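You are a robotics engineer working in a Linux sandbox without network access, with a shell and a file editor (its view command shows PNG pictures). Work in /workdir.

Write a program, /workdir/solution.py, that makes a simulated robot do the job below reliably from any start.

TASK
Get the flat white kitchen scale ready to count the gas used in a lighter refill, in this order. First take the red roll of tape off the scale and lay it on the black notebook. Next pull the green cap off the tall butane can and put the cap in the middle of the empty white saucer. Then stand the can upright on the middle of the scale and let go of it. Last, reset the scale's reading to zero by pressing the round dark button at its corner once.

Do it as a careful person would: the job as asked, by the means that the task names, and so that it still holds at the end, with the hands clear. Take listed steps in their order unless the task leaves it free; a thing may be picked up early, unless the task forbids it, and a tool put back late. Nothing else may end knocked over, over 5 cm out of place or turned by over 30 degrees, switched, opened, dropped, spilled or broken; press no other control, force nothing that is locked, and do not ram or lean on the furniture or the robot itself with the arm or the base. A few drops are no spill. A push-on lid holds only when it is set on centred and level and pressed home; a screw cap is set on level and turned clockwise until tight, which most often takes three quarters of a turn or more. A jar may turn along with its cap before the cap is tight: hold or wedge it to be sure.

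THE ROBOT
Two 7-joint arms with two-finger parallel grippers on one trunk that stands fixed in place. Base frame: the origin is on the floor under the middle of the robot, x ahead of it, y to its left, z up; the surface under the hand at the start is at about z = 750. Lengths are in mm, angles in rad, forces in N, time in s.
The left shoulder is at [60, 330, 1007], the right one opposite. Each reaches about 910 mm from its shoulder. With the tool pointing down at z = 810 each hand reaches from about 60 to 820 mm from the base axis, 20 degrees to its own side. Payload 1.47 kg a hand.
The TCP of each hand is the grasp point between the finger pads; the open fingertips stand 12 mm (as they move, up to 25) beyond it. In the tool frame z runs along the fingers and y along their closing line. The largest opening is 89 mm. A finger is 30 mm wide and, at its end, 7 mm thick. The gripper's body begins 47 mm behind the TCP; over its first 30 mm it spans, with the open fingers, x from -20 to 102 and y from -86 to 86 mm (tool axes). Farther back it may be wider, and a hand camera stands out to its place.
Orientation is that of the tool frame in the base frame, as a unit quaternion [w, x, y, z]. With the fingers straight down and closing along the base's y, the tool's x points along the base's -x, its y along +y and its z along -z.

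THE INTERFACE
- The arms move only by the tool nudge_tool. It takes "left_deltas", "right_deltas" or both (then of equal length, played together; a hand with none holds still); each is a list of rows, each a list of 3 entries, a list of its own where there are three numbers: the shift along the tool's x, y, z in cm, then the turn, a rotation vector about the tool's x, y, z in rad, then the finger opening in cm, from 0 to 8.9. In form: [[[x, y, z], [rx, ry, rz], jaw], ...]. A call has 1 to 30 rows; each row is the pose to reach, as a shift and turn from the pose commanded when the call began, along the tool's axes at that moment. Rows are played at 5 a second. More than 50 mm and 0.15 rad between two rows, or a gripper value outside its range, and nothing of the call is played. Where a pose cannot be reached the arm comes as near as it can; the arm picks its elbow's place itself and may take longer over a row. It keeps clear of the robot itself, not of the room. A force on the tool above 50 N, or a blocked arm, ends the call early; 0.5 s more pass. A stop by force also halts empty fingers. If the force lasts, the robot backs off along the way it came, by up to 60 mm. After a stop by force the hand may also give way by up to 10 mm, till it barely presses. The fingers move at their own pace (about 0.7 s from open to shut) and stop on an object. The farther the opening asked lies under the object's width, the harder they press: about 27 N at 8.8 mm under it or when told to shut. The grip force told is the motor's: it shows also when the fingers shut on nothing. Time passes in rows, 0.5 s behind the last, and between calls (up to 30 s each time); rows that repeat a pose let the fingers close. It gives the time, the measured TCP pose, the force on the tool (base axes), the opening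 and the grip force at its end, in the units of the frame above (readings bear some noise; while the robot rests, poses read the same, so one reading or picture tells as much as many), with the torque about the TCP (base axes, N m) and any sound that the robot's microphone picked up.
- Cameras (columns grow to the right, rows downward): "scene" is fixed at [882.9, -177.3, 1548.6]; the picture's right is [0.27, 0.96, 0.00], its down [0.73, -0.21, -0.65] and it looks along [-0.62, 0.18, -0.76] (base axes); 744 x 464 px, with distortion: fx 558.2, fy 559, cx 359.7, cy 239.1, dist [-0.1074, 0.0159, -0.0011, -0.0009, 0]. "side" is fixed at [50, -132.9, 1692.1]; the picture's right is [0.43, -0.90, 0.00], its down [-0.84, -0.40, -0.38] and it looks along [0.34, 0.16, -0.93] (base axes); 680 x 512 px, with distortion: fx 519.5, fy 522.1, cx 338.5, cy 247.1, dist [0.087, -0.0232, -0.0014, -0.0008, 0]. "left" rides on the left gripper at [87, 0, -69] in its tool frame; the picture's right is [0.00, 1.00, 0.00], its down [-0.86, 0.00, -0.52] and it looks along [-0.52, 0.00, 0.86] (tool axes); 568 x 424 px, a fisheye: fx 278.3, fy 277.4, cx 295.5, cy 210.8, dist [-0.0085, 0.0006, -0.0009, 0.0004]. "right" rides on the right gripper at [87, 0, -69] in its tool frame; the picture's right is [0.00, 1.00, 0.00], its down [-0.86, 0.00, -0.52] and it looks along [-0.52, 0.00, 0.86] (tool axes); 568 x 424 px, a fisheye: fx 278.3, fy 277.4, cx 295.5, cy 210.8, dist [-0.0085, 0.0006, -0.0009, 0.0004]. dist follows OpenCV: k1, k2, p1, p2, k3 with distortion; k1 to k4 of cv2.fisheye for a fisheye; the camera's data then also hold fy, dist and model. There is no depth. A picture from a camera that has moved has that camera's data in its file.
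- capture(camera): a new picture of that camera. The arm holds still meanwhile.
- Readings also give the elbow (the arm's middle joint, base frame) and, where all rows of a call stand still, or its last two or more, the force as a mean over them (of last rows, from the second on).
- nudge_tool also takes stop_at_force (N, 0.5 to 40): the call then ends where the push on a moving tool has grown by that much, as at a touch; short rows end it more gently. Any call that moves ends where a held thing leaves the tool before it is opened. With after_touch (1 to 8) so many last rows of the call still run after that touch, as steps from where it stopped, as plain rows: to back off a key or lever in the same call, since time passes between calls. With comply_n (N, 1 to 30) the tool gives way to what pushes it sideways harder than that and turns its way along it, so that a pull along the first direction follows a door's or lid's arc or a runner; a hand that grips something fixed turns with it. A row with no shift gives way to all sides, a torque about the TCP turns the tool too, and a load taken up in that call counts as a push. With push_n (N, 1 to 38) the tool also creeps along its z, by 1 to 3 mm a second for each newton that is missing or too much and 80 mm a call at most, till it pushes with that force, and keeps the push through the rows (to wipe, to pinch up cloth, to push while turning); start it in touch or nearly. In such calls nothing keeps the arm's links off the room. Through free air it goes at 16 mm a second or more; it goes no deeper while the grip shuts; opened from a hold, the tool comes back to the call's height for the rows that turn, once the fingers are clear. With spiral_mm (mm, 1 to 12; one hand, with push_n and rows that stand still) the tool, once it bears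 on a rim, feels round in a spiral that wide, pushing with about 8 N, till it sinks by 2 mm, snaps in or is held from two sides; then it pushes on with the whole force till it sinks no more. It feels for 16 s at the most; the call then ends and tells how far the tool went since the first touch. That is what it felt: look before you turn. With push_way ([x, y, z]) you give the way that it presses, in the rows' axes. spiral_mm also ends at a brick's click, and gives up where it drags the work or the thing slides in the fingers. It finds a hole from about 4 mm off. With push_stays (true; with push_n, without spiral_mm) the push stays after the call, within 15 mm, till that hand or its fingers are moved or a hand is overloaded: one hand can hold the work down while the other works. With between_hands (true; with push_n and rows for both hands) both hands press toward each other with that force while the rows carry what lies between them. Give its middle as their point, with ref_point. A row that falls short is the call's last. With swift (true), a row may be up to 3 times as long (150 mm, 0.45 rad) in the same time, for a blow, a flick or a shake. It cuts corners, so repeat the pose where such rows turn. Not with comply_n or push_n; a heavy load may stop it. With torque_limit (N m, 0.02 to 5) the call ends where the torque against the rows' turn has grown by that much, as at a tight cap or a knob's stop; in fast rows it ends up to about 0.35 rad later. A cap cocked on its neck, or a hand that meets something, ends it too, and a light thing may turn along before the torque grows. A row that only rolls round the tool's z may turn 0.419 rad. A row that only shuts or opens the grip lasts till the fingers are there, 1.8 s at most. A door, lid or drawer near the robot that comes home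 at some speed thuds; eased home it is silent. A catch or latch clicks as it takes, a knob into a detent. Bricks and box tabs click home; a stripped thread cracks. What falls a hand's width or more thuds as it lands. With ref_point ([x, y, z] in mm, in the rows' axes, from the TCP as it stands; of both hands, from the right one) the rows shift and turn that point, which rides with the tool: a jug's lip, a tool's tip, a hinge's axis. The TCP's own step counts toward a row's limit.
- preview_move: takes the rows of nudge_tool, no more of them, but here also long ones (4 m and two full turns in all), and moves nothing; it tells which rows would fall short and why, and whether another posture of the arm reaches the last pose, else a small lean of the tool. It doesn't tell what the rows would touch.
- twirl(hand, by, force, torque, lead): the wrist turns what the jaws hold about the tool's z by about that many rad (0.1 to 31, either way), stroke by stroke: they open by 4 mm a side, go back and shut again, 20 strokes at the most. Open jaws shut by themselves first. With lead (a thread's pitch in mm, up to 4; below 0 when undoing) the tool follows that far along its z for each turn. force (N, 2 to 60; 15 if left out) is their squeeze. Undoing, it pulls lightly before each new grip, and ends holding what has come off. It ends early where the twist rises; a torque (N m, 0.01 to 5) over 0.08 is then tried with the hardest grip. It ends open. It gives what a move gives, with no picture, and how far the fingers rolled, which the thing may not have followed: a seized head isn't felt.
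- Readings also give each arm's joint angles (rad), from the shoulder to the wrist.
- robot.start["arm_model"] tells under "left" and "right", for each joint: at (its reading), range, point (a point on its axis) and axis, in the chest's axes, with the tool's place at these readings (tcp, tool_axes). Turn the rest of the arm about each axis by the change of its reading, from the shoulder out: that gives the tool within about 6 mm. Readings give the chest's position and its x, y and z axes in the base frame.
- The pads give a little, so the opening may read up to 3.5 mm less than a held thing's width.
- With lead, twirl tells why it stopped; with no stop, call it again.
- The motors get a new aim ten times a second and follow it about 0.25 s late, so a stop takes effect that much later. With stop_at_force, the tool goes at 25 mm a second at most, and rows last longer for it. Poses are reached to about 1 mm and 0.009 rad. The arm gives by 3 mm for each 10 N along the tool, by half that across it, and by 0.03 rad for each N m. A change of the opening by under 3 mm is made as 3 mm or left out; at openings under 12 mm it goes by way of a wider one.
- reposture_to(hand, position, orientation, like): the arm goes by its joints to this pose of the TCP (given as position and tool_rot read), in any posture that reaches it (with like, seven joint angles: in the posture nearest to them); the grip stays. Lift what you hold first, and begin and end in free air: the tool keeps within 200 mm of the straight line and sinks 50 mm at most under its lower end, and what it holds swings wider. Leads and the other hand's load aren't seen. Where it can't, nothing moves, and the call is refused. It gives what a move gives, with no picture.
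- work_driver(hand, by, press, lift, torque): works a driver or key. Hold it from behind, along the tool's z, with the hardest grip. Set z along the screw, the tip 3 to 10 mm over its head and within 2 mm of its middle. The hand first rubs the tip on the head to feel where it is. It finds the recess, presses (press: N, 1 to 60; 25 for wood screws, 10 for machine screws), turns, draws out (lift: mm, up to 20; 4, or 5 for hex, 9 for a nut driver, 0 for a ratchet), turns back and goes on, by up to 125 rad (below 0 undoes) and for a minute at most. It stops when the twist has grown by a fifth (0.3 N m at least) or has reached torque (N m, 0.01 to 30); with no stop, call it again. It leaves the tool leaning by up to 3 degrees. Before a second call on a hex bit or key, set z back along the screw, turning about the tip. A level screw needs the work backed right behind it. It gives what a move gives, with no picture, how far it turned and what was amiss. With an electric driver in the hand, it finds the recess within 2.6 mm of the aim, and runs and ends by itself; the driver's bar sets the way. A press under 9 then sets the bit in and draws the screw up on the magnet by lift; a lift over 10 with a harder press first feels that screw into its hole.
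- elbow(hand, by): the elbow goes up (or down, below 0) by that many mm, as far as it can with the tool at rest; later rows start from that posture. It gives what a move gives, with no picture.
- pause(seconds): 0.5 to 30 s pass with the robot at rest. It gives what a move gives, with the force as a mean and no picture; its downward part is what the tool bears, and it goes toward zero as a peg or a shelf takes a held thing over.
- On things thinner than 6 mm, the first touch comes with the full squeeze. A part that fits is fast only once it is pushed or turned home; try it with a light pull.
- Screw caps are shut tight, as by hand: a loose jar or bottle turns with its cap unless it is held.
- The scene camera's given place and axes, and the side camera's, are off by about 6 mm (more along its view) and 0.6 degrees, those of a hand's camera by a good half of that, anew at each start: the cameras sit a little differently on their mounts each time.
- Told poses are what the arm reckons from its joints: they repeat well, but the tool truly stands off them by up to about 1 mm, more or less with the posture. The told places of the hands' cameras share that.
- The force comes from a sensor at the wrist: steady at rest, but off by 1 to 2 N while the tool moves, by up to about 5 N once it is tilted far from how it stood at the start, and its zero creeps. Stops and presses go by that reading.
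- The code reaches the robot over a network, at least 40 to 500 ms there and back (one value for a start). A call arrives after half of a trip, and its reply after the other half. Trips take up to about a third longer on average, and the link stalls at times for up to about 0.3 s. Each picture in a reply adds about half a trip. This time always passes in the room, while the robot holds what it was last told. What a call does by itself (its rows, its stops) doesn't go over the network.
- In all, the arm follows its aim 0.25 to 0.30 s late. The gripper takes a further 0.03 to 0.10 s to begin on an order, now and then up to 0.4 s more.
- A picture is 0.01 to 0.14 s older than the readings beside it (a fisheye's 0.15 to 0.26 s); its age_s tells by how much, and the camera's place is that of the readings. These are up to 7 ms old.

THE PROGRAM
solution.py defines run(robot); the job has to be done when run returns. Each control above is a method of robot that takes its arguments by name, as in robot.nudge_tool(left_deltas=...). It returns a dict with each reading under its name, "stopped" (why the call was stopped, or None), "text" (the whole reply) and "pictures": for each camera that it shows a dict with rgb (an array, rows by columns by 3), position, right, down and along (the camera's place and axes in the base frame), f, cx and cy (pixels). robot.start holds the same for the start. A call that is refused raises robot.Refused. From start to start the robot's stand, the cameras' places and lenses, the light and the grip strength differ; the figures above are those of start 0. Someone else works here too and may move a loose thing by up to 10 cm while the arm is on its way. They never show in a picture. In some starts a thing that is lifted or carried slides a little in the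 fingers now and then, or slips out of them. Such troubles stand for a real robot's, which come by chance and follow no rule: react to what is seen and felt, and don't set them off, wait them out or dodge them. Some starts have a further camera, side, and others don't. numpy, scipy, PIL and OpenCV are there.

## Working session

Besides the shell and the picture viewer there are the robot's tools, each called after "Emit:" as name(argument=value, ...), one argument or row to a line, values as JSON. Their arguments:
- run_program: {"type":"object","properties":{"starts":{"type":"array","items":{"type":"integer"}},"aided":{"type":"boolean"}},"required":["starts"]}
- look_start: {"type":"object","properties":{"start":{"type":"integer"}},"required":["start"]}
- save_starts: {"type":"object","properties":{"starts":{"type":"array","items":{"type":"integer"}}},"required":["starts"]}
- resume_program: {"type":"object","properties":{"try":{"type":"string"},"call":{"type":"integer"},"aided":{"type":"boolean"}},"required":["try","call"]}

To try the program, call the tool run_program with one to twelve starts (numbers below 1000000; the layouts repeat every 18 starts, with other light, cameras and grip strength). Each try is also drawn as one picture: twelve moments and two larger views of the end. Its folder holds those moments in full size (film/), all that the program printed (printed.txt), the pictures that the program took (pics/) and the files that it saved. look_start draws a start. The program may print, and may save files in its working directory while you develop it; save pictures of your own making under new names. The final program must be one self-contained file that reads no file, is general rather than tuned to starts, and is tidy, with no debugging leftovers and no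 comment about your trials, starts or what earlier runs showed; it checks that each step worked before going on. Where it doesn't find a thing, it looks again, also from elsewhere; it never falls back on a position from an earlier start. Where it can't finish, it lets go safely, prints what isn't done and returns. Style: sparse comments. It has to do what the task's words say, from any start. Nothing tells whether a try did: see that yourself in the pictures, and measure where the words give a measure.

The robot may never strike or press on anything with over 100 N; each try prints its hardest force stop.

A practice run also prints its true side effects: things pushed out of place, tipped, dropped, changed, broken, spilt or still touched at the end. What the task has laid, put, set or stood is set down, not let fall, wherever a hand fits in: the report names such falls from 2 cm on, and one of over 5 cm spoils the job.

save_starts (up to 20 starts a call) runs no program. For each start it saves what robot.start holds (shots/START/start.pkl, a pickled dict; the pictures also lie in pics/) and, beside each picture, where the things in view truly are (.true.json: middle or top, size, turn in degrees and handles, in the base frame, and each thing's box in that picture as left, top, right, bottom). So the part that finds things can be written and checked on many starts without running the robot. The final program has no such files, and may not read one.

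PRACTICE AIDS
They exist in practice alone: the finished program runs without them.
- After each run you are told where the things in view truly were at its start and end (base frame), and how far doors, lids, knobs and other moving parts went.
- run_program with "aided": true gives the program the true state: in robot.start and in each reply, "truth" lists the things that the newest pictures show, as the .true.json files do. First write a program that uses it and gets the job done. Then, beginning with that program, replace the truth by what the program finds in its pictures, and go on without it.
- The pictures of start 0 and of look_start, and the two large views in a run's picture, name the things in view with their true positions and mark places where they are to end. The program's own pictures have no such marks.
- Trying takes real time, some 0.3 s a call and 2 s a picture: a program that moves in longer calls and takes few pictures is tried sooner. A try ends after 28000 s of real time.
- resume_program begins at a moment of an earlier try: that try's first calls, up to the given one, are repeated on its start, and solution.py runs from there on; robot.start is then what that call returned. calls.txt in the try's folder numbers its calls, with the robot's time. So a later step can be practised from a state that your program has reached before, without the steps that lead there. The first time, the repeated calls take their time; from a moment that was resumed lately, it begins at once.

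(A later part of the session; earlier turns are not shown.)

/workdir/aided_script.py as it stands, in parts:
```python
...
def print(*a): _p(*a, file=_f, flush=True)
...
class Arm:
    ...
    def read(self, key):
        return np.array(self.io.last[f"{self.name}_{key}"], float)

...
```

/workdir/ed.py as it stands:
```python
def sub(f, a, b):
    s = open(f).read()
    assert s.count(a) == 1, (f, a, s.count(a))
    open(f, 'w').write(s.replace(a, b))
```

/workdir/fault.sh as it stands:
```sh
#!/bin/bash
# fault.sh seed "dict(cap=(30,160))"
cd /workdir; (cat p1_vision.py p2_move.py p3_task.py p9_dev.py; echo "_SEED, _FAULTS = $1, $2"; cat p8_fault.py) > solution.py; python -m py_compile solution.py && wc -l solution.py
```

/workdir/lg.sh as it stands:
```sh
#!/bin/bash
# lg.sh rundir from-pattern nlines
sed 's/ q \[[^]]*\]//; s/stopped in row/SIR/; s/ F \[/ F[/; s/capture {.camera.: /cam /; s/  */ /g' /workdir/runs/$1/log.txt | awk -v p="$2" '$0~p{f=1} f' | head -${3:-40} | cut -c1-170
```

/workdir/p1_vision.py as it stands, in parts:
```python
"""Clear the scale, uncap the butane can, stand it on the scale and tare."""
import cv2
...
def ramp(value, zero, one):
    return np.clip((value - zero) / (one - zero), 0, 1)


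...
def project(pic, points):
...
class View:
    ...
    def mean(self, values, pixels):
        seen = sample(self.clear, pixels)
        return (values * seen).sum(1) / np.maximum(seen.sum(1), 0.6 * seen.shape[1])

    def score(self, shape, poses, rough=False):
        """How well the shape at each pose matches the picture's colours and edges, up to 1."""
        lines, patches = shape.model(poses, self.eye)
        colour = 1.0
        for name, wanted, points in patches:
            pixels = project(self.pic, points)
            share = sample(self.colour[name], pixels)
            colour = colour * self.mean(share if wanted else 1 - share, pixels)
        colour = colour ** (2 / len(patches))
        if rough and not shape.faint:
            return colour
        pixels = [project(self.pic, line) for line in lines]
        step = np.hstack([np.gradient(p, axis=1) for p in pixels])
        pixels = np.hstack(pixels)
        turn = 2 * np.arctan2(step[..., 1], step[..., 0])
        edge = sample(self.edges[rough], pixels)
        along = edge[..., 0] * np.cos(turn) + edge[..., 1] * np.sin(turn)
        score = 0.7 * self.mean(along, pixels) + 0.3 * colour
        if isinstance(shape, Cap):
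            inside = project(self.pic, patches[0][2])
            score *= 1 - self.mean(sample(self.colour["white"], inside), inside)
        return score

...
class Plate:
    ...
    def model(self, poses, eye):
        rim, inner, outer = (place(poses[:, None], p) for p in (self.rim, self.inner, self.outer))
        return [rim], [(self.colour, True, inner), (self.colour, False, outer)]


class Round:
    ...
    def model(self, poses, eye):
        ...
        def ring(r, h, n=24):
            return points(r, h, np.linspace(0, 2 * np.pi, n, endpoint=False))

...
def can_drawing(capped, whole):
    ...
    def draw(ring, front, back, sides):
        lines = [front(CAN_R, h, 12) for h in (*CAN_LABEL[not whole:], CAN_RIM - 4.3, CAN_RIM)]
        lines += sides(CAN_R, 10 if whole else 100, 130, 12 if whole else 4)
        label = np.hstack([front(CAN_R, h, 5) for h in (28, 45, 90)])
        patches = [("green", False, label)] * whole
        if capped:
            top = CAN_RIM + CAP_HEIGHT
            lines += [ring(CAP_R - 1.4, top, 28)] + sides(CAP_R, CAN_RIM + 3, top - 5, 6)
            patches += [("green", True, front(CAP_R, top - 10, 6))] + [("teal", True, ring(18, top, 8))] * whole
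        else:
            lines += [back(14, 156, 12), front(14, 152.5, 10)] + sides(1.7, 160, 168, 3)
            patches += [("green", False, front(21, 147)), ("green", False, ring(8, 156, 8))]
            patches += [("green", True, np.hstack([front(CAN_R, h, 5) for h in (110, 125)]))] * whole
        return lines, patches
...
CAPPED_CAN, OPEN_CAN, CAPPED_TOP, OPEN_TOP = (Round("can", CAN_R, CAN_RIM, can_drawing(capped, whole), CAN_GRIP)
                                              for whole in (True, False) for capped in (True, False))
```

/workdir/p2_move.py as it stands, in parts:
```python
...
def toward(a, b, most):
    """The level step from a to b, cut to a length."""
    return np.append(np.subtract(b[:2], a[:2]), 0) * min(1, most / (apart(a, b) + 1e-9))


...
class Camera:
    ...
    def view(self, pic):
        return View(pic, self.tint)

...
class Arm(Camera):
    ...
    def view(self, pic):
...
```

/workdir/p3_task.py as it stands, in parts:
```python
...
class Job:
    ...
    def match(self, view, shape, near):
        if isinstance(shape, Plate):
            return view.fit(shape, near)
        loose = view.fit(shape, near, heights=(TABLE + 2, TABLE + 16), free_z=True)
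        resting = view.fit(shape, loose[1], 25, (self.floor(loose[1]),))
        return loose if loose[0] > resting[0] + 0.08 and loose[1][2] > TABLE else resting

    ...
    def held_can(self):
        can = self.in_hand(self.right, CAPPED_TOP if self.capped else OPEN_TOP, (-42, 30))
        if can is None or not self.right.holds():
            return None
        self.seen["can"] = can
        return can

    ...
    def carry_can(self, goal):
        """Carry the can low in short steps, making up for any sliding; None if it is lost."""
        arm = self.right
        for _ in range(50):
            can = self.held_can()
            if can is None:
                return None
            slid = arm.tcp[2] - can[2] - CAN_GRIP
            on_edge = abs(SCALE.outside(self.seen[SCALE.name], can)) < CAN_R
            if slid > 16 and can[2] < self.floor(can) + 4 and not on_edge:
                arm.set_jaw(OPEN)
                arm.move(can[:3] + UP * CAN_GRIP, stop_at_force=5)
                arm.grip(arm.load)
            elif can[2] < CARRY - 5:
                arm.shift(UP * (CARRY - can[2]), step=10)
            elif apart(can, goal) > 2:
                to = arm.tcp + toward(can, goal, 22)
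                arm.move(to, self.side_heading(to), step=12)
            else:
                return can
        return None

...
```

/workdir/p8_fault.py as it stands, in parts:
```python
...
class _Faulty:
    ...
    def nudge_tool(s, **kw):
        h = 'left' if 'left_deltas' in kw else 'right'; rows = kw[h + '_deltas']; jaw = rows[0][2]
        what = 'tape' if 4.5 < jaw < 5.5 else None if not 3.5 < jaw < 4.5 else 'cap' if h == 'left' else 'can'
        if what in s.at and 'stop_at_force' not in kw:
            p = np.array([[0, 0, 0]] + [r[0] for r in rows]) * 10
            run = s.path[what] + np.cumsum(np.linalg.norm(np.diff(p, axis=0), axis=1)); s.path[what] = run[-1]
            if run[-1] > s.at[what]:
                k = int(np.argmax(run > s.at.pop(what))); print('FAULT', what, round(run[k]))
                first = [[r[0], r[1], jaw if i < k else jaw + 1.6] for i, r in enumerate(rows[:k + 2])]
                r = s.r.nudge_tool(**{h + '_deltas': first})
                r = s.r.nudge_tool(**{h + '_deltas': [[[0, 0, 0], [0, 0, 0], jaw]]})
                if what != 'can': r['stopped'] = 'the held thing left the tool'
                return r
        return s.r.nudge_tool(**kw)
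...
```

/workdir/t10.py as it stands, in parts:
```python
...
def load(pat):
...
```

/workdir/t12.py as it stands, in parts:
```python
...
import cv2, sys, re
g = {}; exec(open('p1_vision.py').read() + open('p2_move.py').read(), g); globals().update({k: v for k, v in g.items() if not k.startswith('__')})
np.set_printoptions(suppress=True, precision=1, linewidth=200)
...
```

```bash
cd /workdir && python - <<'E'
from ed import sub
sub('p1_vision.py', '[("teal", True, ring(18, top, 8))] * whole', '[("teal", True, ring(15, top - 14, 8))] * whole')
E
python t13.py; ls shots | wc -l; cat > t14.py <<'E'
import pickle, glob, json, sys, numpy as np
from multiprocessing import Pool
exec(open('p1_vision.py').read()); exec(open('p2_move.py').read()); exec(open('p3_task.py').read())
np.set_printoptions(suppress=True, precision=0, linewidth=200)
class R: pass
def one(d):
    r = R(); r.start = pickle.load(open(d + '/start.pkl', 'rb')); job = Job(r); s = int(d.split('/')[1]); out = f'{s:4d} '
    t = np.array([619, 8 + [0, 100, 50][s % 3], 750])
    for c in job.cameras:
        sc, p = job.match(c.view(r.start['pictures'][c.name]), CAPPED_CAN, None); e = np.linalg.norm(p[:2] - t[:2])
        out += f'| {c.name} {sc:.2f} {e:4.0f} '
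    return out
if __name__ == '__main__':
    for l in Pool(2).map(one, sorted(glob.glob('shots/*'), key=lambda d: int(d.split('/')[1]))[:int(sys.argv[1])]): print(l)
E
time python t14.py 40
```

```text
010_start20 32 0.64 [-1.   0.5 -1.   0. ] [0.64 0.77 0.58 0.59 0.59 0.62 0.56 0.42 0.76] [0.97 0.91 0.7 ] | fit 0.6469832 [618.    58.5  749.09   0.  ]
010_start20 34 0.67 [-1.  2.  0.  0.] [0.61 0.62 0.7  0.66 0.61 0.78 0.59 0.72 0.73] [0.93 1.   0.63] | fit 0.66891 [617.81  59.65 750.17   0.  ]
010_start21 30 0.62 [-0.5  0.5  0.5  0. ] [0.66 0.76 0.66 0.65 0.58 0.54 0.57 0.57 0.53] [0.99 0.86 0.59] | fit 0.6230662 [618.36   8.41 750.43   0.  ]
010_start21 32 0.65 [-1.5 -0.5  1.   0. ] [0.6  0.74 0.69 0.65 0.49 0.6  0.55 0.72 0.46] [0.93 1.   0.71] | fit 0.6573006 [617.66   7.74 750.7    0.  ]
010_start22 32 0.64 [ 1.  -0.5  1.5  0. ] [0.66 0.76 0.66 0.7  0.58 0.58 0.56 0.67 0.66] [0.97 0.92 0.61] | fit 0.64365506 [620.09 106.96 751.78   0.  ]
010_start22 34 0.66 [-0.5 -1.   1.   0. ] [0.65 0.73 0.72 0.7  0.57 0.59 0.49 0.77 0.5 ] [0.95 1.   0.72] | fit 0.66778785 [618.48 106.97 751.23   0.  ]
010_start23 30 0.64 [ 0.  -0.5  0.5  0. ] [0.69 0.79 0.64 0.72 0.54 0.67 0.55 0.49 0.76] [0.99 0.94 0.58] | fit 0.6486334 [619.12  58.11 750.37   0.  ]
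010_start23 32 0.72 [0.  0.  0.5 0. ] [0.7  0.73 0.67 0.74 0.64 0.7  0.59 0.73 0.61] [0.99 1.   0.79] | fit 0.7315011 [619.23  58.03 750.3    0.  ]
38
   0 | right 0.62    3 | left 0.23  331 | scene 0.67    2 | side 0.57    8 
   1 | right 0.64    3 | left 0.52    1 | scene 0.64    6 | side 0.48    9 
   2 | right 0.32    1 | left 0.60    1 | scene 0.58    8 | side 0.50   10 
   3 | right 0.34   13 | left 0.63    2 | scene 0.64   13 | side 0.49    4 
   4 | right 0.25  246 | left 0.64    4 | scene 0.69   11 | side 0.37  332 
   5 | right 0.22  278 | left 0.40    3 | scene 0.62    9 | side 0.46   10 
   6 | right 0.44    1 | left 0.31    2 | scene 0.62   13 | side 0.56    2 
   7 | right 0.52    2 | left 0.17  309 | scene 0.66    8 | side 0.61    9 
   8 | right 0.24  283 | left 0.34    5 | scene 0.66   11 | side 0.49    4 
   9 | right 0.25  284 | left 0.24  145 | scene 0.65    9 | side 0.57    3 
  10 | right 0.65    2 | left 0.26    3 | scene 0.67    9 | side 0.53    3 
  11 | right 0.25    1 | left 0.24  340 | scene 0.68   16 | side 0.62    8 
  12 | right 0.64  100 | left 0.64   98 | scene 0.51  127 | side 0.67   98 
  13 | right 0.37   49 | left 0.43  364 | scene 0.67   47 | side 0.56  204 
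  14 | right 0.21  419 | left 0.58   51 | scene 0.69   44 | side 0.53   52 
  15 | right 0.27   48 | left 0.32  376 | scene 0.62   53 | side 0.47   51 
  16 | right 0.35   50 | left 0.62   52 | scene 0.56   54 | side 0.55   55 
  17 | right 0.29    3 | left 0.25    3 | scene 0.64   14 | side 0.49    4 
  18 | right 0.23  284 | left 0.24  144 | scene 0.61   13 | side 0.55    7 
  19 | right 0.66    2 | left 0.66    1 | scene 0.67    4 | side 0.54    7 
  20 | right 0.64    6 | left 0.64    2 | scene 0.56    4 | side 0.59    3 
  21 | right 0.37    4 | left 0.66    4 | scene 0.62   10 | side 0.65    2 
  22 | right 0.56    6 | left 0.63    2 | scene 0.63   16 | side 0.63    4 
  23 | right 0.23  292 | left 0.22  146 | scene 0.65   13 | side 0.65    7 
  24 | right 0.67    3 | left 0.63    4 | scene 0.68    7 | side 0.51   10 
  25 | right 0.17  257 | left 0.28  317 | scene 0.65    7 | side 0.61    2 
  26 | right 0.29   15 | left 0.61    3 | scene 0.64    2 | side 0.62    6 
  27 | right 0.68    3 | left 0.66    5 | scene 0.63   11 | side 0.61    9 
  28 | right 0.24  294 | left 0.62    6 | scene 0.63    1 | side 0.51    1 
  29 | right 0.23  282 | left 0.32    3 | scene 0.49   18 | side 0.47    4 
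  30 | right 0.23  402 | left 0.25   99 | scene 0.59   89 | side 0.63  102 
  31 | right 0.27   53 | left 0.24   49 | scene 0.60   41 | side 0.59   52 
  32 | right 0.24  332 | left 0.61   50 | scene 0.65   56 | side 0.49   51 
  33 | right 0.38   48 | left 0.64   44 | scene 0.55   51 | side 0.58   47 
  34 | right 0.25  240 | left 0.66   52 | scene 0.63   61 | side 0.67   54 
  35 | right 0.28    4 | left 0.45    2 | scene 0.68    4 | side 0.58    5 
  36 | right 0.55    3 | left 0.65    1 | scene 0.61    4 | side 0.60    2 
  37 | right 0.25   16 | left 0.65    2 | scene 0.70   11 | side 0.54    9 
real	1m15.108s
user	2m18.554s
sys	0m4.607s
```

```bash
cd /workdir && cat > t14.py <<'E'
import pickle, glob, json, sys, numpy as np
from multiprocessing import Pool
src = open('p1_vision.py').read() + open('p2_move.py').read() + open('p3_task.py').read()
cur = '[("teal", True, ring(15, top - 14, 8))] * whole'
variants = [cur, '[("teal", True, ring(18, top, 8))] * whole', '[("teal", True, ring(14, top - 7, 8))] * whole']
G = []
for v in variants: g = {}; exec(src.replace(cur, v), g); G.append(g)
np.set_printoptions(suppress=True, precision=2, linewidth=200)
class R: pass
def one(d):
    r = R(); r.start = pickle.load(open(d + '/start.pkl', 'rb')); job = G[0]['Job'](r); out = []
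    T = [t for f in glob.glob(d + '/**/*.true.json', recursive=True) for t in (lambda j: j['things'] if isinstance(j, dict) else j)(json.load(open(f))) if t['name'] == 'butane can']
    t = np.array(T[0]['centre'])
    for c in job.cameras:
        v0 = c.view(r.start['pictures'][c.name])
        for k, g in enumerate(G):
            v = g['View'].__new__(g['View']); v.__dict__ = v0.__dict__
            sc, p = job.match(v, g['CAPPED_CAN'], None)
            out.append((int(d.split('/')[1]), ['right', 'left', 'scene', 'side'].index(c.name), k, sc, np.linalg.norm(p[:2] - t[:2])))
    return out
if __name__ == '__main__':
    A = np.array(sum(Pool(2).map(one, sorted(glob.glob('shots/*'))), []))
    for k in range(len(G)):
        for c in range(4):
            a = A[(A[:, 2] == k) & (A[:, 1] == c)]; ok = a[:, 4] < 25
            print(k, c, 'true>0.5:', (a[ok, 3] > .5).sum(), 'true pct', np.percentile(a[ok, 3], [0, 10, 50, 90]), 'false', np.sort(a[~ok, 3])[-4:], a[~ok & (a[:, 3] > 0.45)][:, [0, 4]].round().tolist())
E
time python t14.py
```

```text
0 0 true>0.5: 11 true pct [0.25 0.27 0.38 0.65] false [0.24 0.25 0.25 0.25] []
0 1 true>0.5: 20 true pct [0.24 0.26 0.62 0.66] false [0.24 0.28 0.32 0.43] []
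0 2 true>0.5: 36 true pct [0.49 0.57 0.64 0.68] false [0.51] [[12.0, 27.0]]
0 3 true>0.5: 28 true pct [0.46 0.48 0.56 0.64] false [0.37 0.56] [[13.0, 197.0]]
1 0 true>0.5: 10 true pct [0.21 0.26 0.39 0.65] false [0.2  0.21 0.22 0.24] []
1 1 true>0.5: 20 true pct [0.25 0.35 0.64 0.66] false [0.26 0.28 0.32 0.43] []
1 2 true>0.5: 36 true pct [0.46 0.57 0.64 0.68] false [0.51] [[12.0, 27.0]]
1 3 true>0.5: 27 true pct [0.46 0.48 0.56 0.64] false [0.37 0.56] [[13.0, 197.0]]
2 0 true>0.5: 10 true pct [0.21 0.25 0.38 0.65] false [0.2  0.21 0.21 0.21] []
2 1 true>0.5: 20 true pct [0.24 0.29 0.64 0.66] false [0.24 0.28 0.32 0.43] []
2 2 true>0.5: 36 true pct [0.49 0.57 0.64 0.68] false [0.51] [[12.0, 27.0]]
2 3 true>0.5: 27 true pct [0.46 0.48 0.56 0.64] false [0.37 0.56] [[13.0, 197.0]]
real	3m31.839s
user	6m38.305s
sys	0m4.860s
```

```bash
cd /workdir && python - <<'E'
import pickle, numpy as np, cv2
from PIL import Image
exec(open('p1_vision.py').read() + open('p2_move.py').read() + open('p3_task.py').read())
class R: pass
ims = []
for s, cam in ((13, 'side'), (12, 'scene')):
    r = R(); r.start = pickle.load(open(f'shots/{s}/start.pkl', 'rb')); job = Job(r)
    c = [c for c in job.cameras if c.name == cam][0]; v = c.view(r.start['pictures'][cam]); sc, p = job.match(v, CAPPED_CAN, None); print(sc, p)
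    im = cv2.resize(v.pic['rgb'], None, fx=2, fy=2, interpolation=cv2.INTER_CUBIC)
    for l in CAPPED_CAN.model(p[None], v.eye)[0]:
        for u in project(v.pic, l)[0]: cv2.circle(im, (int(u[0] * 2 + .5), int(u[1] * 2 + .5)), 1, (255, 255, 0), -1)
    m = (project(v.pic, p[None, None, :3])[0, 0] * 2).astype(int); im = cv2.copyMakeBorder(im, 300, 300, 300, 300, cv2.BORDER_CONSTANT)
    ims.append(im[m[1]:m[1] + 600, m[0]:m[0] + 600])
Image.fromarray(np.hstack(ims)).save('v/a.png')
E
```

```text
0.55697155 [421.9719275  55.3251601 750.          0.       ]
0.506735 [621.44007839 134.90388633 750.           0.        ]
```

View /workdir/v/a.png

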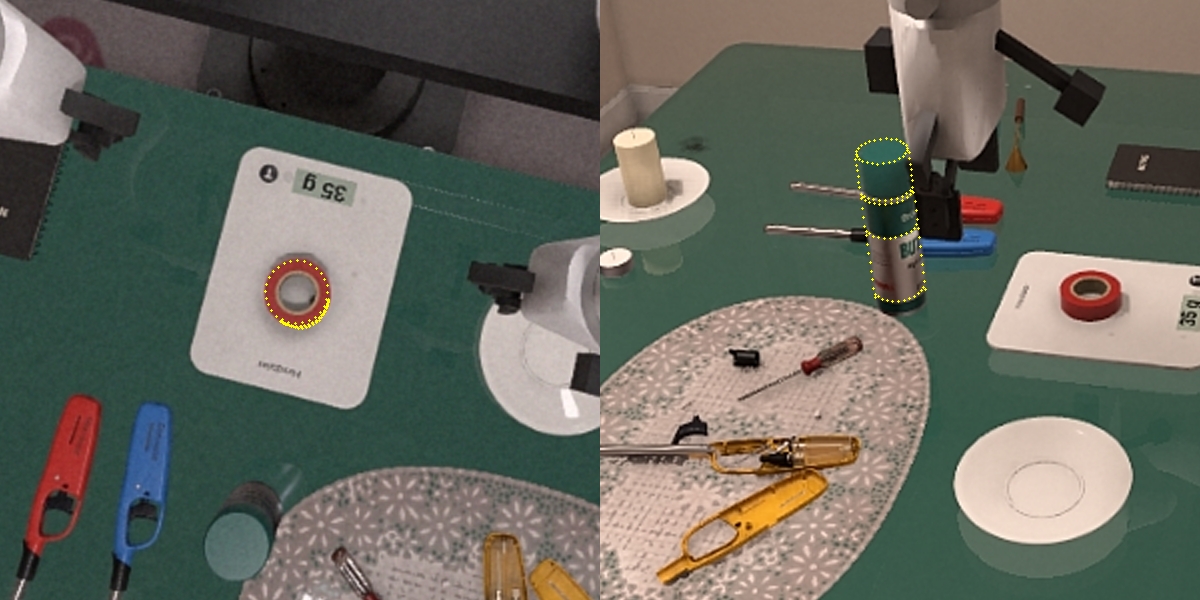

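```bash
cd /workdir && python t10.py 'runs/011_*/data.pkl' > /tmp/before.txt; cp p1_vision.py /tmp/p1_before.py; python - <<'E'
from ed import sub
sub('p1_vision.py', '''        score = 0.7 * self.mean(along, pixels) + 0.3 * colour
''', '''        score = (0.7 * self.mean(along, pixels) + 0.3 * colour) * ramp(colour, -0.3, 0.15)
''')
E
python t10.py 'runs/011_*/data.pkl' > /tmp/after.txt; wc -l /tmp/before.txt; diff /tmp/before.txt /tmp/after.txt | grep -c '^>' ; python - <<'E'
import re
b = open('/tmp/before.txt').read().split('\n'); a = open('/tmp/after.txt').read().split('\n')
for x, y in zip(b, a):
    if not x: continue
    sx, sy = float(x.split('|')[1].split()[0]), float(y.split('|')[1].split()[0])
    if abs(sx - sy) > 0.015: print(x.split('|')[0], '|', x.split('|')[1][:28], '->', y.split('|')[1][:28])
E
```

```text
77 /tmp/before.txt
27
34:3 side far U  |  0.26 [ 6. -4.  0.]  0.1s  ->  0.23 [ 6. -4.  0.]  0.1s 
34:11 scene far L  |  0.19 [-70. -83.  -0.] 21 0. ->  0.14 [-72. -83.  -0.] 21 0.
34:14 left mid L  |  0.28 [-54. -20.  -0.] 72 0. ->  0.15 [ 6. -4. -0.] -22 0.7s
34:15 left hover L  |  0.20 [-52. -49.  -0.] 73 1. ->  0.13 [-52. -49.  -0.] 73 1.
34:16 left grip L  |  0.19 [-130. -121.   -0.] -1 ->  0.24 [ -99. -110.   32.] -2
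39:18 right far S  |  0.29 [  21. -154.    0.]  0 ->  0.26 [  26. -147.    0.]  0
```

```bash
cd /workdir && cut -c1-100 /tmp/after.txt | awk -F'|' '{split($2,a," "); if (a[1]<0.55) print}' ; python - <<'E'
from ed import sub
sub('p3_task.py', '''        for _ in range(50):
            can = self.held_can()''', '''        for _ in range(90):
            can = self.held_can()''')
sub('p3_task.py', 'toward(can, goal, 22)', 'toward(can, goal, 9)')
sub('p8_fault.py', 'else jaw + 1.6]', 'else jaw + 1.35]')
E
./fault.sh 1 "dict(cap=(35,130), tape=(20,300), can=(25,150))"
```

```text
32:3 side far L | 0.48 [-8.  0.  3.] 4 0.6s | 0.40 [-8.  1. -6.]  0.1s
33:2 scene far L | 0.54 [ 3.  6. -0.] 5 0.6s | 0.43 [ 3.  5. -6.]  0.1s
34:3 side far U | 0.23 [ 6. -4.  0.]  0.1s | 0.24 [ 3. -4.  6.]  0.6s
34:11 scene far L | 0.14 [-72. -83.  -0.] 21 0.6s | 0.10 [ -83. -101.   -6.]  0.1s
34:13 left high L | 0.45 [-1.  3. -0.] 3 0.6s | 0.51 [-3.  5. -6.]  0.1s
34:14 left mid L | 0.15 [ 6. -4. -0.] -22 0.7s | 0.15 [100.   0.  -6.]  0.1s
34:15 left hover L | 0.13 [-52. -49.  -0.] 73 1.1s | 0.16 [ 44. -14.  -6.]  0.2s
34:16 left grip L | 0.24 [ -99. -110.   32.] -2 1.7s | 0.16 [-49. -73.  -6.]  0.2s
37:7 left grip S | 0.53 [1. 0. 0.]  0.3s | 0.36 [4. 4. 6.]  2.0s
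38:0 right far L | 0.28 [53.  1. -0.] 76 1.0s | 0.28 [65. -2. -6.]  0.2s
38:1 left far L | 0.39 [-1.  3. -0.] -3 0.5s | 0.26 [ 4. -2. -6.]  0.1s
38:3 side far L | 0.34 [-1.  5. -0.] 3 0.6s | 0.38 [-18.  10.  -6.]  0.1s
39:7 left grip L | 0.53 [-1.  2. -0.] 4 1.8s | 0.31 [ 7. -2. -6.]  0.3s
39:9 right far U | 0.27 [  29. -172.    0.]  0.1s | 0.30 [  26. -179.    6.]  0.6s
39:18 right far S | 0.26 [  26. -147.    0.]  0.1s | 0.30 [  20. -157.    6.]  0.6s
39:25 left grip S | 0.43 [0. 2. 0.]  0.3s | 0.31 [-0.  7.  6.]  2.0s
1024 solution.py
```

Emit:
run_program(
  starts=[47,48,49,50,51,52],
  aided=true,
)

```text
start 47: the program ran to its end; ended at 175 s after 165 calls; force stops 0; side effects: none; picture: runs/013_start47/film.png
truly, at the start (base frame, mm): insulating tape middle [418.0, 50.0, 777.0], turned -90.0 degrees; notebook middle [380.0, -250.0, 756.0], turned -90.0 degrees; butane can middle [619.0, 58.0, 828.0], turned -90.0 degrees; kitchen scale pan top [418.0, 50.0, 768.0], turned -90.0 degrees; kitchen scale tare button middle [314.0, -5.0, 769.0], slid to -0.0 (shut 0.0, open 2.0); can cap middle [618.0, 57.0, 911.0], turned -90.0 degrees; kitchen scale middle [400.0, 50.0, 759.0], turned -90.0 degrees; parts saucer middle [410.0, 300.0, 760.0], turned -90.0 degrees; lighter cover middle [625.0, -43.0, 764.0], turned 3.0 degrees; lighter cover middle [635.0, -117.0, 764.0], turned -4.0 degrees; gas lighter middle [681.0, -40.0, 757.0], turned 3.0 degrees; lighter trigger middle [648.0, -39.0, 759.0], turned -90.0 degrees; gas lighter middle [692.0, -120.0, 757.0], turned -4.0 degrees; lighter trigger middle [658.0, -116.0, 759.0], turned -90.0 degrees; candle snuffer middle [586.0, -317.0, 766.0], turned -78.0 degrees
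truly, at the end (base frame, mm): insulating tape middle [380.0, -252.0, 772.0], turned -100.0 degrees; notebook middle [380.0, -250.0, 756.0], turned -90.0 degrees; butane can middle [419.0, 52.0, 846.0], turned -80.0 degrees; kitchen scale pan top [418.0, 50.0, 768.0], turned -90.0 degrees; kitchen scale tare button middle [314.0, -5.0, 769.0], slid to -0.0 (shut 0.0, open 2.0); butane can stem middle [419.0, 52.0, 933.0], slid to -0.0 (shut 0.0, open 3.0); kitchen scale middle [400.0, 50.0, 759.0], turned -90.0 degrees; can cap middle [410.0, 300.0, 776.0], turned -79.0 degrees; parts saucer middle [410.0, 300.0, 760.0], turned -90.0 degrees; yellow lighter flame lever middle [643.0, 286.0, 760.0], turned to 0.0 degrees (shut -14.0, open 14.0); yellow lighter gas lever middle [649.0, 301.0, 762.0], slid to -0.0 (shut 0.0, open 4.0); lighter cover middle [648.0, 384.0, 755.0], turned 58.0 degrees; lighter cover middle [625.0, -43.0, 764.0], turned 3.0 degrees; gas lighter middle [713.0, 317.0, 758.0], turned 12.0 degrees; gas hose middle [680.0, 310.0, 757.0]; ignition wire middle [686.0, 315.0, 761.0]
truly, parts that move: kitchen scale tare button slides from 0 (shut) to 2 (open) mm: -0 at the start, -0 to -0 on the way, -0 at the end; yellow lighter flame lever turns from -14 (shut) to 14 (open) degrees: 0 at the start, 0 to 0 on the way, 0 at the end; yellow lighter gas lever slides from 0 (shut) to 4 (open) mm: -0 at the start, -0 to -0 on the way, -0 at the end; blue lighter flame lever turns from -14 (shut) to 14 (open) degrees: 0 at the start, 0 to 0 on the way, 0 at the end; butane can stem slides from 0 (shut) to 3 (open) mm: -0 at the start, -0 to -0 on the way, -0 at the end
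FAULT tape 247
FAULT cap 72
FAULT can 39
Done: the scale bears the open can and reads zero.

start 48: the program ran to its end; ended at 111 s after 103 calls; force stops 0; side effects: none; picture: runs/013_start48/film.png
truly, at the start (base frame, mm): insulating tape middle [418.0, 100.0, 777.0], turned -90.0 degrees; notebook middle [380.0, -200.0, 756.0], turned -90.0 degrees; butane can middle [619.0, 108.0, 828.0], turned -90.0 degrees; kitchen scale pan top [418.0, 100.0, 768.0], turned -90.0 degrees; kitchen scale tare button middle [314.0, 45.0, 769.0], slid to -0.0 (shut 0.0, open 2.0); parts saucer middle [410.0, 350.0, 760.0], turned -90.0 degrees; can cap middle [618.0, 107.0, 911.0], turned -90.0 degrees; lighter cover middle [635.0, -67.0, 764.0], turned -4.0 degrees; lighter cover middle [625.0, 7.0, 764.0], turned 3.0 degrees; gas lighter middle [692.0, -70.0, 757.0], turned -4.0 degrees; kitchen scale middle [400.0, 100.0, 759.0], turned -90.0 degrees; lighter trigger middle [658.0, -66.0, 759.0], turned -90.0 degrees; gas lighter middle [681.0, 10.0, 757.0], turned 3.0 degrees; lighter trigger middle [648.0, 11.0, 759.0], turned -90.0 degrees; candle snuffer middle [586.0, -267.0, 766.0], turned -78.0 degrees; yellow lighter flame lever middle [643.0, 336.0, 760.0], turned to 0.0 degrees (shut -14.0, open 14.0)
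truly, at the end (base frame, mm): insulating tape middle [410.0, -5.0, 770.0], turned -95.0 degrees; notebook middle [380.0, -200.0, 756.0], turned -90.0 degrees; butane can middle [619.0, 108.0, 828.0], turned -90.0 degrees; kitchen scale pan top [418.0, 100.0, 768.0], turned -90.0 degrees; kitchen scale tare button middle [314.0, 45.0, 769.0], slid to -0.0 (shut 0.0, open 2.0); kitchen scale middle [400.0, 100.0, 759.0], turned -90.0 degrees; can cap middle [618.0, 107.0, 911.0], turned -90.0 degrees; lighter cover middle [625.0, 7.0, 764.0], turned 3.0 degrees; lighter cover middle [635.0, -67.0, 764.0], turned -4.0 degrees; gas lighter middle [681.0, 10.0, 757.0], turned 3.0 degrees; lighter trigger middle [648.0, 11.0, 759.0], turned -90.0 degrees; gas lighter middle [692.0, -70.0, 757.0], turned -4.0 degrees; lighter trigger middle [658.0, -66.0, 759.0], turned -90.0 degrees; parts saucer middle [410.0, 350.0, 760.0], turned -90.0 degrees; lighter collar middle [697.0, 4.0, 759.0], turned 5.0 degrees; lighter collar middle [706.0, -78.0, 759.0], turned -2.0 degrees
truly, parts that move: kitchen scale tare button slides from 0 (shut) to 2 (open) mm: -0 at the start, -0 to -0 on the way, -0 at the end; yellow lighter flame lever turns from -14 (shut) to 14 (open) degrees: 0 at the start, 0 to 0 on the way, 0 at the end; yellow lighter gas lever slides from 0 (shut) to 4 (open) mm: -0 at the start, -0 to -0 on the way, -0 at the end; yellow lighter igniter button slides from 0 (shut) to 4 (open) mm: -0 at the start, -0 to -0 on the way, -0 at the end; blue lighter flame lever turns from -14 (shut) to 14 (open) degrees: 0 at the start, 0 to 0 on the way, 0 at the end
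FAULT tape 82
Stopped: the tape could not be laid on the notebook. Not done: lay the tape on the notebook; put the cap in the saucer; stand the can on the scale; check the tape and the cap; zero the scale

start 49: the program ran to its end; ended at 259 s after 170 calls; force stops 0; side effects: butane can tipped; butane can was dropped, not set down; picture: runs/013_start49/film.png
truly, at the start (base frame, mm): insulating tape middle [418.0, 50.0, 777.0], turned -90.0 degrees; notebook middle [380.0, -250.0, 756.0], turned -90.0 degrees; butane can middle [619.0, 58.0, 828.0], turned -90.0 degrees; kitchen scale pan top [418.0, 50.0, 768.0], turned -90.0 degrees; kitchen scale tare button middle [314.0, -5.0, 769.0], slid to -0.0 (shut 0.0, open 2.0); can cap middle [618.0, 57.0, 911.0], turned -90.0 degrees; lighter cover middle [635.0, -117.0, 764.0], turned -4.0 degrees; lighter cover middle [625.0, -43.0, 764.0], turned 3.0 degrees; kitchen scale middle [400.0, 50.0, 759.0], turned -90.0 degrees; gas lighter middle [692.0, -120.0, 757.0], turned -4.0 degrees; lighter trigger middle [658.0, -116.0, 759.0], turned -90.0 degrees; candle snuffer middle [586.0, -317.0, 766.0], turned -78.0 degrees; gas lighter middle [681.0, -40.0, 757.0], turned 3.0 degrees; lighter trigger middle [648.0, -39.0, 759.0], turned -90.0 degrees; parts saucer middle [410.0, 300.0, 760.0], turned -90.0 degrees; lighter collar middle [706.0, -128.0, 759.0], turned -2.0 degrees
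truly, at the end (base frame, mm): insulating tape middle [379.0, -251.0, 772.0], turned -101.0 degrees; notebook middle [380.0, -250.0, 756.0], turned -90.0 degrees; butane can middle [554.0, 187.0, 777.0], turned 166.0 degrees; kitchen scale pan top [418.0, 50.0, 768.0], turned -90.0 degrees; kitchen scale tare button middle [314.0, -5.0, 769.0], slid to -0.0 (shut 0.0, open 2.0); kitchen scale middle [400.0, 50.0, 759.0], turned -90.0 degrees; can cap middle [410.0, 299.0, 776.0], turned -76.0 degrees; parts saucer middle [410.0, 300.0, 760.0], turned -90.0 degrees; butane can stem middle [574.0, 271.0, 777.0], slid to -0.0 (shut 0.0, open 3.0); nozzle insulator middle [636.0, 244.0, 754.0], turned -58.0 degrees; lighter cover middle [625.0, -43.0, 764.0], turned 3.0 degrees; small screwdriver middle [702.0, 223.0, 758.0], turned 55.0 degrees; yellow lighter flame lever middle [643.0, 286.0, 760.0], turned to 0.0 degrees (shut -14.0, open 14.0); yellow lighter gas lever middle [649.0, 301.0, 762.0], slid to -0.0 (shut 0.0, open 4.0); lighter cover middle [648.0, 384.0, 755.0], turned 58.0 degrees; lighter trigger middle [648.0, -39.0, 759.0], turned -90.0 degrees
truly, parts that move: kitchen scale tare button slides from 0 (shut) to 2 (open) mm: -0 at the start, -0 to -0 on the way, -0 at the end; yellow lighter flame lever turns from -14 (shut) to 14 (open) degrees: 0 at the start, 0 to 0 on the way, 0 at the end; yellow lighter gas lever slides from 0 (shut) to 4 (open) mm: -0 at the start, -0 to -0 on the way, -0 at the end; butane can stem slides from 0 (shut) to 3 (open) mm: -0 at the start, -0 to -0 on the way, -0 at the end; yellow lighter igniter button slides from 0 (shut) to 4 (open) mm: -0 at the start, -0 to -0 on the way, -0 at the end
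FAULT tape 223
FAULT cap 51
FAULT can 38
Stopped: the can could not be gripped. Not done: stand the can on the scale; check the tape and the cap; zero the scale

start 50: the program ran to its end; ended at 439 s after 202 calls; force stops 0; side effects: butane can/cap on the floor; picture: runs/013_start50/film.png
truly, at the start (base frame, mm): insulating tape middle [418.0, 100.0, 777.0], turned -90.0 degrees; notebook middle [380.0, -200.0, 756.0], turned -90.0 degrees; butane can middle [619.0, 108.0, 828.0], turned -90.0 degrees; kitchen scale pan top [418.0, 100.0, 768.0], turned -90.0 degrees; kitchen scale tare button middle [314.0, 45.0, 769.0], slid to -0.0 (shut 0.0, open 2.0); can cap middle [618.0, 107.0, 911.0], turned -90.0 degrees; parts saucer middle [410.0, 350.0, 760.0], turned -90.0 degrees; kitchen scale middle [400.0, 100.0, 759.0], turned -90.0 degrees; small screwdriver middle [675.0, 243.0, 758.0], turned 51.0 degrees; gas lighter middle [713.0, 367.0, 758.0], turned 12.0 degrees; lighter cover middle [635.0, -67.0, 764.0], turned -4.0 degrees; lighter cover middle [625.0, 7.0, 764.0], turned 3.0 degrees; lighter cover middle [648.0, 434.0, 755.0], turned 58.0 degrees; ignition wire middle [686.0, 365.0, 761.0]
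truly, at the end (base frame, mm): insulating tape middle [380.0, -202.0, 772.0], turned -108.0 degrees; notebook middle [380.0, -200.0, 756.0], turned -90.0 degrees; butane can middle [619.0, 109.0, 828.0], turned -89.0 degrees; kitchen scale pan top [418.0, 100.0, 768.0], turned -90.0 degrees; kitchen scale tare button middle [314.0, 45.0, 769.0], slid to -0.0 (shut 0.0, open 2.0); tape roll middle [672.0, 594.0, 763.0], turned -71.0 degrees; butane can stem middle [619.0, 107.0, 915.0], slid to -0.0 (shut 0.0, open 3.0); tape strip middle [716.0, 654.0, 753.0], turned -82.0 degrees; tape strip middle [714.0, 672.0, 753.0], turned -82.0 degrees; spare screw middle [665.0, 514.0, 752.0], turned -135.0 degrees; tape strip middle [711.0, 690.0, 753.0], turned -82.0 degrees; tape tile middle [735.0, 675.0, 751.0], turned -82.0 degrees; lighter cover middle [635.0, -67.0, 764.0], turned -4.0 degrees; lighter cover middle [625.0, 7.0, 764.0], turned 3.0 degrees; lighter trigger middle [658.0, -66.0, 759.0], turned -90.0 degrees; gas lighter middle [692.0, -70.0, 757.0], turned -4.0 degrees
truly, parts that move: kitchen scale tare button slides from 0 (shut) to 2 (open) mm: -0 at the start, -0 to -0 on the way, -0 at the end; yellow lighter flame lever turns from -14 (shut) to 14 (open) degrees: 0 at the start, 0 to 0 on the way, 0 at the end; yellow lighter gas lever slides from 0 (shut) to 4 (open) mm: -0 at the start, -0 to -0 on the way, -0 at the end; butane can stem slides from 0 (shut) to 3 (open) mm: -0 at the start, -0 to -0 on the way, -0 at the end; tweezer arm turns from 0 (shut) to 4 (open) degrees: -0 at the start, -0 to -0 on the way, -0 at the end
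FAULT tape 314
FAULT cap 95
Stopped: the cap could not be put in the saucer. Not done: put the cap in the saucer; stand the can on the scale; check the tape and the cap; zero the scale

start 51: the program ran to its end; ended at 187 s after 188 calls; force stops 0; side effects: none; picture: runs/013_start51/film.png
truly, at the start (base frame, mm): insulating tape middle [418.0, 50.0, 777.0], turned -90.0 degrees; notebook middle [380.0, -250.0, 756.0], turned -90.0 degrees; butane can middle [619.0, 58.0, 828.0], turned -90.0 degrees; kitchen scale pan top [418.0, 50.0, 768.0], turned -90.0 degrees; kitchen scale tare button middle [314.0, -5.0, 769.0], slid to -0.0 (shut 0.0, open 2.0); can cap middle [618.0, 57.0, 911.0], turned -90.0 degrees; kitchen scale middle [400.0, 50.0, 759.0], turned -90.0 degrees; parts saucer middle [410.0, 300.0, 760.0], turned -90.0 degrees; lighter cover middle [625.0, -43.0, 764.0], turned 3.0 degrees; lighter cover middle [635.0, -117.0, 764.0], turned -4.0 degrees
truly, at the end (base frame, mm): insulating tape middle [378.0, -252.0, 772.0], turned -101.0 degrees; notebook middle [380.0, -250.0, 756.0], turned -90.0 degrees; butane can middle [415.0, 55.0, 846.0], turned -80.0 degrees; kitchen scale pan top [418.0, 50.0, 768.0], turned -90.0 degrees; kitchen scale tare button middle [314.0, -5.0, 769.0], slid to -0.0 (shut 0.0, open 2.0); butane can stem middle [415.0, 55.0, 933.0], slid to -0.0 (shut 0.0, open 3.0); kitchen scale middle [400.0, 50.0, 759.0], turned -90.0 degrees; can cap middle [405.0, 304.0, 782.0], turned 42.0 degrees; parts saucer middle [410.0, 300.0, 760.0], turned -90.0 degrees; yellow lighter flame lever middle [643.0, 286.0, 760.0], turned to 0.0 degrees (shut -14.0, open 14.0); yellow lighter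 gas lever middle [649.0, 301.0, 762.0], slid to -0.0 (shut 0.0, open 4.0); lighter cover middle [648.0, 384.0, 755.0], turned 58.0 degrees; yellow lighter igniter button middle [658.0, 313.0, 760.0], slid to -0.0 (shut 0.0, open 4.0); nozzle insulator middle [637.0, 245.0, 754.0], turned -62.0 degrees; lighter cover middle [625.0, -43.0, 764.0], turned 3.0 degrees; gas lighter middle [713.0, 317.0, 758.0], turned 12.0 degrees
truly, parts that move: kitchen scale tare button slides from 0 (shut) to 2 (open) mm: -0 at the start, -0 to -0 on the way, -0 at the end; yellow lighter flame lever turns from -14 (shut) to 14 (open) degrees: 0 at the start, 0 to 0 on the way, 0 at the end; yellow lighter gas lever slides from 0 (shut) to 4 (open) mm: -0 at the start, -0 to -0 on the way, -0 at the end; yellow lighter igniter button slides from 0 (shut) to 4 (open) mm: -0 at the start, -0 to -0 on the way, -0 at the end; butane can stem slides from 0 (shut) to 3 (open) mm: -0 at the start, -0 to -0 on the way, -0 at the end
FAULT tape 198
FAULT cap 118
FAULT can 84
Done: the scale bears the open can and reads zero.

start 52: the program ran to its end; ended at 185 s after 145 calls; force stops 0; side effects: butane can tipped; butane can was dropped, not set down; picture: runs/013_start52/film.png
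truly, at the start (base frame, mm): insulating tape middle [418.0, 50.0, 777.0], turned -90.0 degrees; notebook middle [380.0, -250.0, 756.0], turned -90.0 degrees; butane can middle [619.0, 58.0, 828.0], turned -90.0 degrees; kitchen scale pan top [418.0, 50.0, 768.0], turned -90.0 degrees; kitchen scale tare button middle [314.0, -5.0, 769.0], slid to -0.0 (shut 0.0, open 2.0); can cap middle [618.0, 57.0, 911.0], turned -90.0 degrees; kitchen scale middle [400.0, 50.0, 759.0], turned -90.0 degrees; parts saucer middle [410.0, 300.0, 760.0], turned -90.0 degrees; lighter cover middle [635.0, -117.0, 764.0], turned -4.0 degrees; lighter cover middle [625.0, -43.0, 764.0], turned 3.0 degrees; small screwdriver middle [675.0, 193.0, 758.0], turned 51.0 degrees; candle snuffer middle [586.0, -317.0, 766.0], turned -78.0 degrees; gas lighter middle [692.0, -120.0, 757.0], turned -4.0 degrees; lighter trigger middle [658.0, -116.0, 759.0], turned -90.0 degrees
truly, at the end (base frame, mm): insulating tape middle [380.0, -252.0, 772.0], turned -62.0 degrees; notebook middle [380.0, -250.0, 756.0], turned -90.0 degrees; butane can middle [551.0, 142.0, 776.0], turned -177.0 degrees; kitchen scale pan top [418.0, 50.0, 768.0], turned -90.0 degrees; kitchen scale tare button middle [314.0, -5.0, 769.0], slid to -0.0 (shut 0.0, open 2.0); can cap middle [410.0, 299.0, 776.0], turned -61.0 degrees; parts saucer middle [411.0, 299.0, 760.0], turned -90.0 degrees; lighter cover middle [625.0, -43.0, 764.0], turned 3.0 degrees; lighter cover middle [635.0, -117.0, 764.0], turned -4.0 degrees; butane can stem middle [548.0, 229.0, 777.0], slid to -0.0 (shut 0.0, open 3.0); gas lighter middle [681.0, -40.0, 757.0], turned 3.0 degrees; lighter trigger middle [648.0, -39.0, 759.0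], turned -90.0 degrees; gas lighter middle [692.0, -120.0, 757.0], turned -4.0 degrees; lighter trigger middle [658.0, -116.0, 759.0], turned -90.0 degrees; lighter collar middle [697.0, -46.0, 759.0], turned 5.0 degrees; lighter collar middle [706.0, -128.0, 759.0], turned -2.0 degrees
truly, parts that move: kitchen scale tare button slides from 0 (shut) to 2 (open) mm: -0 at the start, -0 to -0 on the way, -0 at the end; yellow lighter flame lever turns from -14 (shut) to 14 (open) degrees: 0 at the start, 0 to 0 on the way, 0 at the end; blue lighter flame lever turns from -14 (shut) to 14 (open) degrees: 0 at the start, 0 to 0 on the way, 0 at the end; yellow lighter gas lever slides from 0 (shut) to 4 (open) mm: -0 at the start, -0 to -0 on the way, -0 at the end; butane can stem slides from 0 (shut) to 3 (open) mm: -0 at the start, -0 to -0 on the way, -0 at the end; spray bottle trigger turns from 0 (shut) to 20 (open) degrees: -0 at the start, -0 to -0 on the way, -0 at the end; yellow lighter igniter button slides from 0 (shut) to 4 (open) mm: -0 at the start, -0 to -0 on the way, -0 at the end
FAULT tape 231
FAULT cap 72
FAULT can 101
Stopped: the can is not to be found. Not done: stand the can on the scale; check the tape and the cap; zero the scale
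```

```bash
cd /workdir && for s in 49 52; do echo "--- $s"; ./lg.sh 013_start$s "== stand_can" 200 | grep -v "cam '" | awk '/ 90 \[/{c=4} {a[NR]=$0} c&&!--c{for(i=NR-12;i<=NR;i++)print a[i]; exit}'; done; for s in 47 51; do echo "--- $s"; ./lg.sh 013_start$s "== stand_can" 200 | grep "TRUE" | head -12; done; echo --- 48;  ./lg.sh 013_start48 "== put_down" 50 | grep -v "cam '"
```

```text
--- 49

== stand_can
== search left scale
 fit scale 0.88 [396.8 49. 750. ] -0.7
== carry_can [414.8 48.8 768. ]
 fit can 0.68 [619.4 57.6 751. ] 
 TRUE butane can [619.0, 57.0, 857.0] -90.0 1 [779.0, 935.0]
#77 t=116.5 right 3 rows jaw 40 -> [618.8 56.8 880.9] F[-0.1 0.1 -2.2] w 51.2 28.1 
 fit can 0.71 [619.4 56.9 780.5] 
 TRUE butane can [554.0, 187.0, 777.0] 166.0 90 [739.0, 814.0]
#79 t=119.8 right 1 rows jaw 40 -> [610.1 56.9 881.1] F[0. 0.1 0. ] w 39.6 0.0 
 fit can 0.46 [617. 52.9 755. ] 
== search left scale
--- 52
 TRUE butane can [575.0, 57.0, 857.0] -89.0 1 [779.0, 936.0]
#109 t=135.6 right 1 rows jaw 40 -> [575.4 56. 880.9] F[ 0. -0.4 -1.7] w 51.2 27.9 
 fit can 0.65 [577. 55.6 779.7] 
 TRUE butane can [566.0, 57.0, 857.0] -88.0 1 [779.0, 936.0]
#111 t=136.9 right 1 rows jaw 40 -> [566.2 56.1 881.2] F[ 0. -0.6 -1.6] w 51.2 27.7 
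 fit can 0.63 [567.7 56.3 779.3] 
 TRUE butane can [557.0, 57.0, 857.0] -88.0 1 [779.0, 936.0]
#113 t=138.2 right 1 rows jaw 40 -> [556.8 56. 880.9] F[ 0.2 -0.2 -1.5] w 51.2 27.4 
 fit can 0.64 [558.4 55.7 779.2] 
 TRUE butane can [551.0, 142.0, 776.0] -177.0 90 [746.0, 807.0]
#115 t=141.1 right 1 rows jaw 40 -> [548.6 55.9 881.3] F[ 0.1 -0.4 0.2] w 39.6 0.1 
 fit can 0.46 [559.5 47.2 770.1] 
== search left scale
--- 47
 TRUE butane can [619.0, 57.0, 858.0] -90.0 1 [780.0, 936.0]
 TRUE butane can [612.0, 62.0, 828.0] -93.0 1 [750.0, 907.0]
 TRUE butane can [611.0, 61.0, 859.0] -92.0 1 [780.0, 937.0]
 TRUE butane can [602.0, 61.0, 859.0] -92.0 0 [780.0, 937.0]
 TRUE butane can [593.0, 60.0, 858.0] -91.0 1 [780.0, 937.0]
 TRUE butane can [584.0, 60.0, 858.0] -91.0 1 [780.0, 937.0]
 TRUE butane can [575.0, 59.0, 859.0] -90.0 1 [780.0, 937.0]
 TRUE butane can [565.0, 59.0, 859.0] -90.0 1 [780.0, 937.0]
 TRUE butane can [558.0, 58.0, 858.0] -89.0 1 [780.0, 937.0]
 TRUE butane can [548.0, 58.0, 858.0] -89.0 1 [780.0, 937.0]
 TRUE butane can [539.0, 58.0, 858.0] -88.0 1 [780.0, 937.0]
 TRUE butane can [530.0, 57.0, 859.0] -88.0 1 [780.0, 937.0]
--- 51
 TRUE butane can [620.0, 57.0, 858.0] -91.0 1 [780.0, 937.0]
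 TRUE butane can [611.0, 57.0, 858.0] -91.0 1 [780.0, 937.0]
 TRUE butane can [601.0, 58.0, 859.0] -90.0 1 [780.0, 938.0]
 TRUE butane can [592.0, 57.0, 858.0] -89.0 1 [780.0, 936.0]
 TRUE butane can [584.0, 58.0, 858.0] -89.0 1 [779.0, 937.0]
 TRUE butane can [575.0, 57.0, 858.0] -89.0 1 [780.0, 937.0]
 TRUE butane can [567.0, 63.0, 828.0] -95.0 0 [750.0, 906.0]
 TRUE butane can [567.0, 62.0, 857.0] -95.0 0 [779.0, 936.0]
 TRUE butane can [559.0, 62.0, 858.0] -94.0 0 [780.0, 936.0]
 TRUE butane can [549.0, 62.0, 858.0] -93.0 1 [779.0, 936.0]
 TRUE butane can [540.0, 61.0, 858.0] -93.0 0 [780.0, 936.0]
 TRUE butane can [531.0, 61.0, 857.0] -93.0 0 [779.0, 935.0]
--- 48
== put_down right notebook
 free_heading 158.0521311267977
 TRUE insulating tape [409.0, 4.0, 777.0] -93.0 1 [767.0, 787.0]
#13 t=23.8 right 13 rows jaw 50 -> [407.3 7. 809.6] F[-0.9 -0.3 9.6] w 50.8 3.3 the held thing left the tool 
== let_go
 TRUE insulating tape [410.0, -5.0, 770.0] -95.0 22 [749.0, 791.0]
#14 t=25.7 right 1 rows jaw 89 -> [407.4 6.9 809.5] F[-0.1 0. -0.3] w 88.9 0.1 
#15 t=26.8 right 2 rows jaw 89 -> [405.8 6.3 863.4] F[-0.2 0.4 -0.1] w 88.9 0.1 
#16 t=28.2 right 3 rows jaw 89 -> [405.8 6.2 933.4] F[-0.5 0.2 -0.5] w 88.9 0.2 
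== search right notebook
 fit notebook 0.89 [ 380.2 -203. 750. ] -0.7
== search right tape
 fit tape 0.68 [412. -5.4 757.7] 
 fit tape 0.65 [413.2 -8.1 750. ] 
== pick_up right tape
 free_heading 91.85306783357714
#19 t=32.3 right 12 rows jaw 89 -> [413. -7.1 817.6] F[-0.2 0.3 -0.1] w 88.9 0.0 
== search right tape
 fit tape 0.50 [411.7 -2.2 756.5] 
 fit tape 0.43 [413.5 -12.8 750. ] 
 free_heading 91.85306783357714
#21 t=33.8 right 1 rows jaw 89 -> [413.4 -13.3 818.5] F[-0.5 0.1 -0.1] w 88.9 0.1 
== search right tape
 fit tape 0.49 [411.3 -2.5 756.1] 
 fit tape 0.45 [413.2 -11.5 750. ] 
#23 t=37.0 right 2 rows jaw 89 {'stop_at_force': 6} -> [413.8 -11.4 772.8] F[ 0. 0.3 -0.1] w 88.9 0.1 
 fit tape 0.30 [411.7 -8.6 762.1] 
== let_go
#25 t=38.4 right 1 rows jaw 89 -> [413.8 -11.5 772.8] F[ 0. 0.2 -0.2] w 88.9 0.1 
#26 t=39.6 right 2 rows jaw 89 -> [414. -11.6 833.5] F[-0.6 -0.2 -0.1] w 88.9 0.1 
== search right notebook
 fit notebook 0.64 [ 379.8 -202.4 750. ] 
== search right tape
 fit tape 0.51 [411.4 -3.1 755.8] 
 fit tape 0.49 [409.4 -10.5 750. ] 
== pick_up right tape
 free_heading 91.85306783357714
#29 t=41.5 right 1 rows jaw 89 -> [408.9 -10.6 817.5] F[-0.2 0.3 -0.4] w 88.9 0.2 
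== search right tape
 fit tape 0.49 [411.1 -2.1 756.7] 
 fit tape 0.43 [413.6 -12. 750. ] 
 free_heading 91.85306783357714
```

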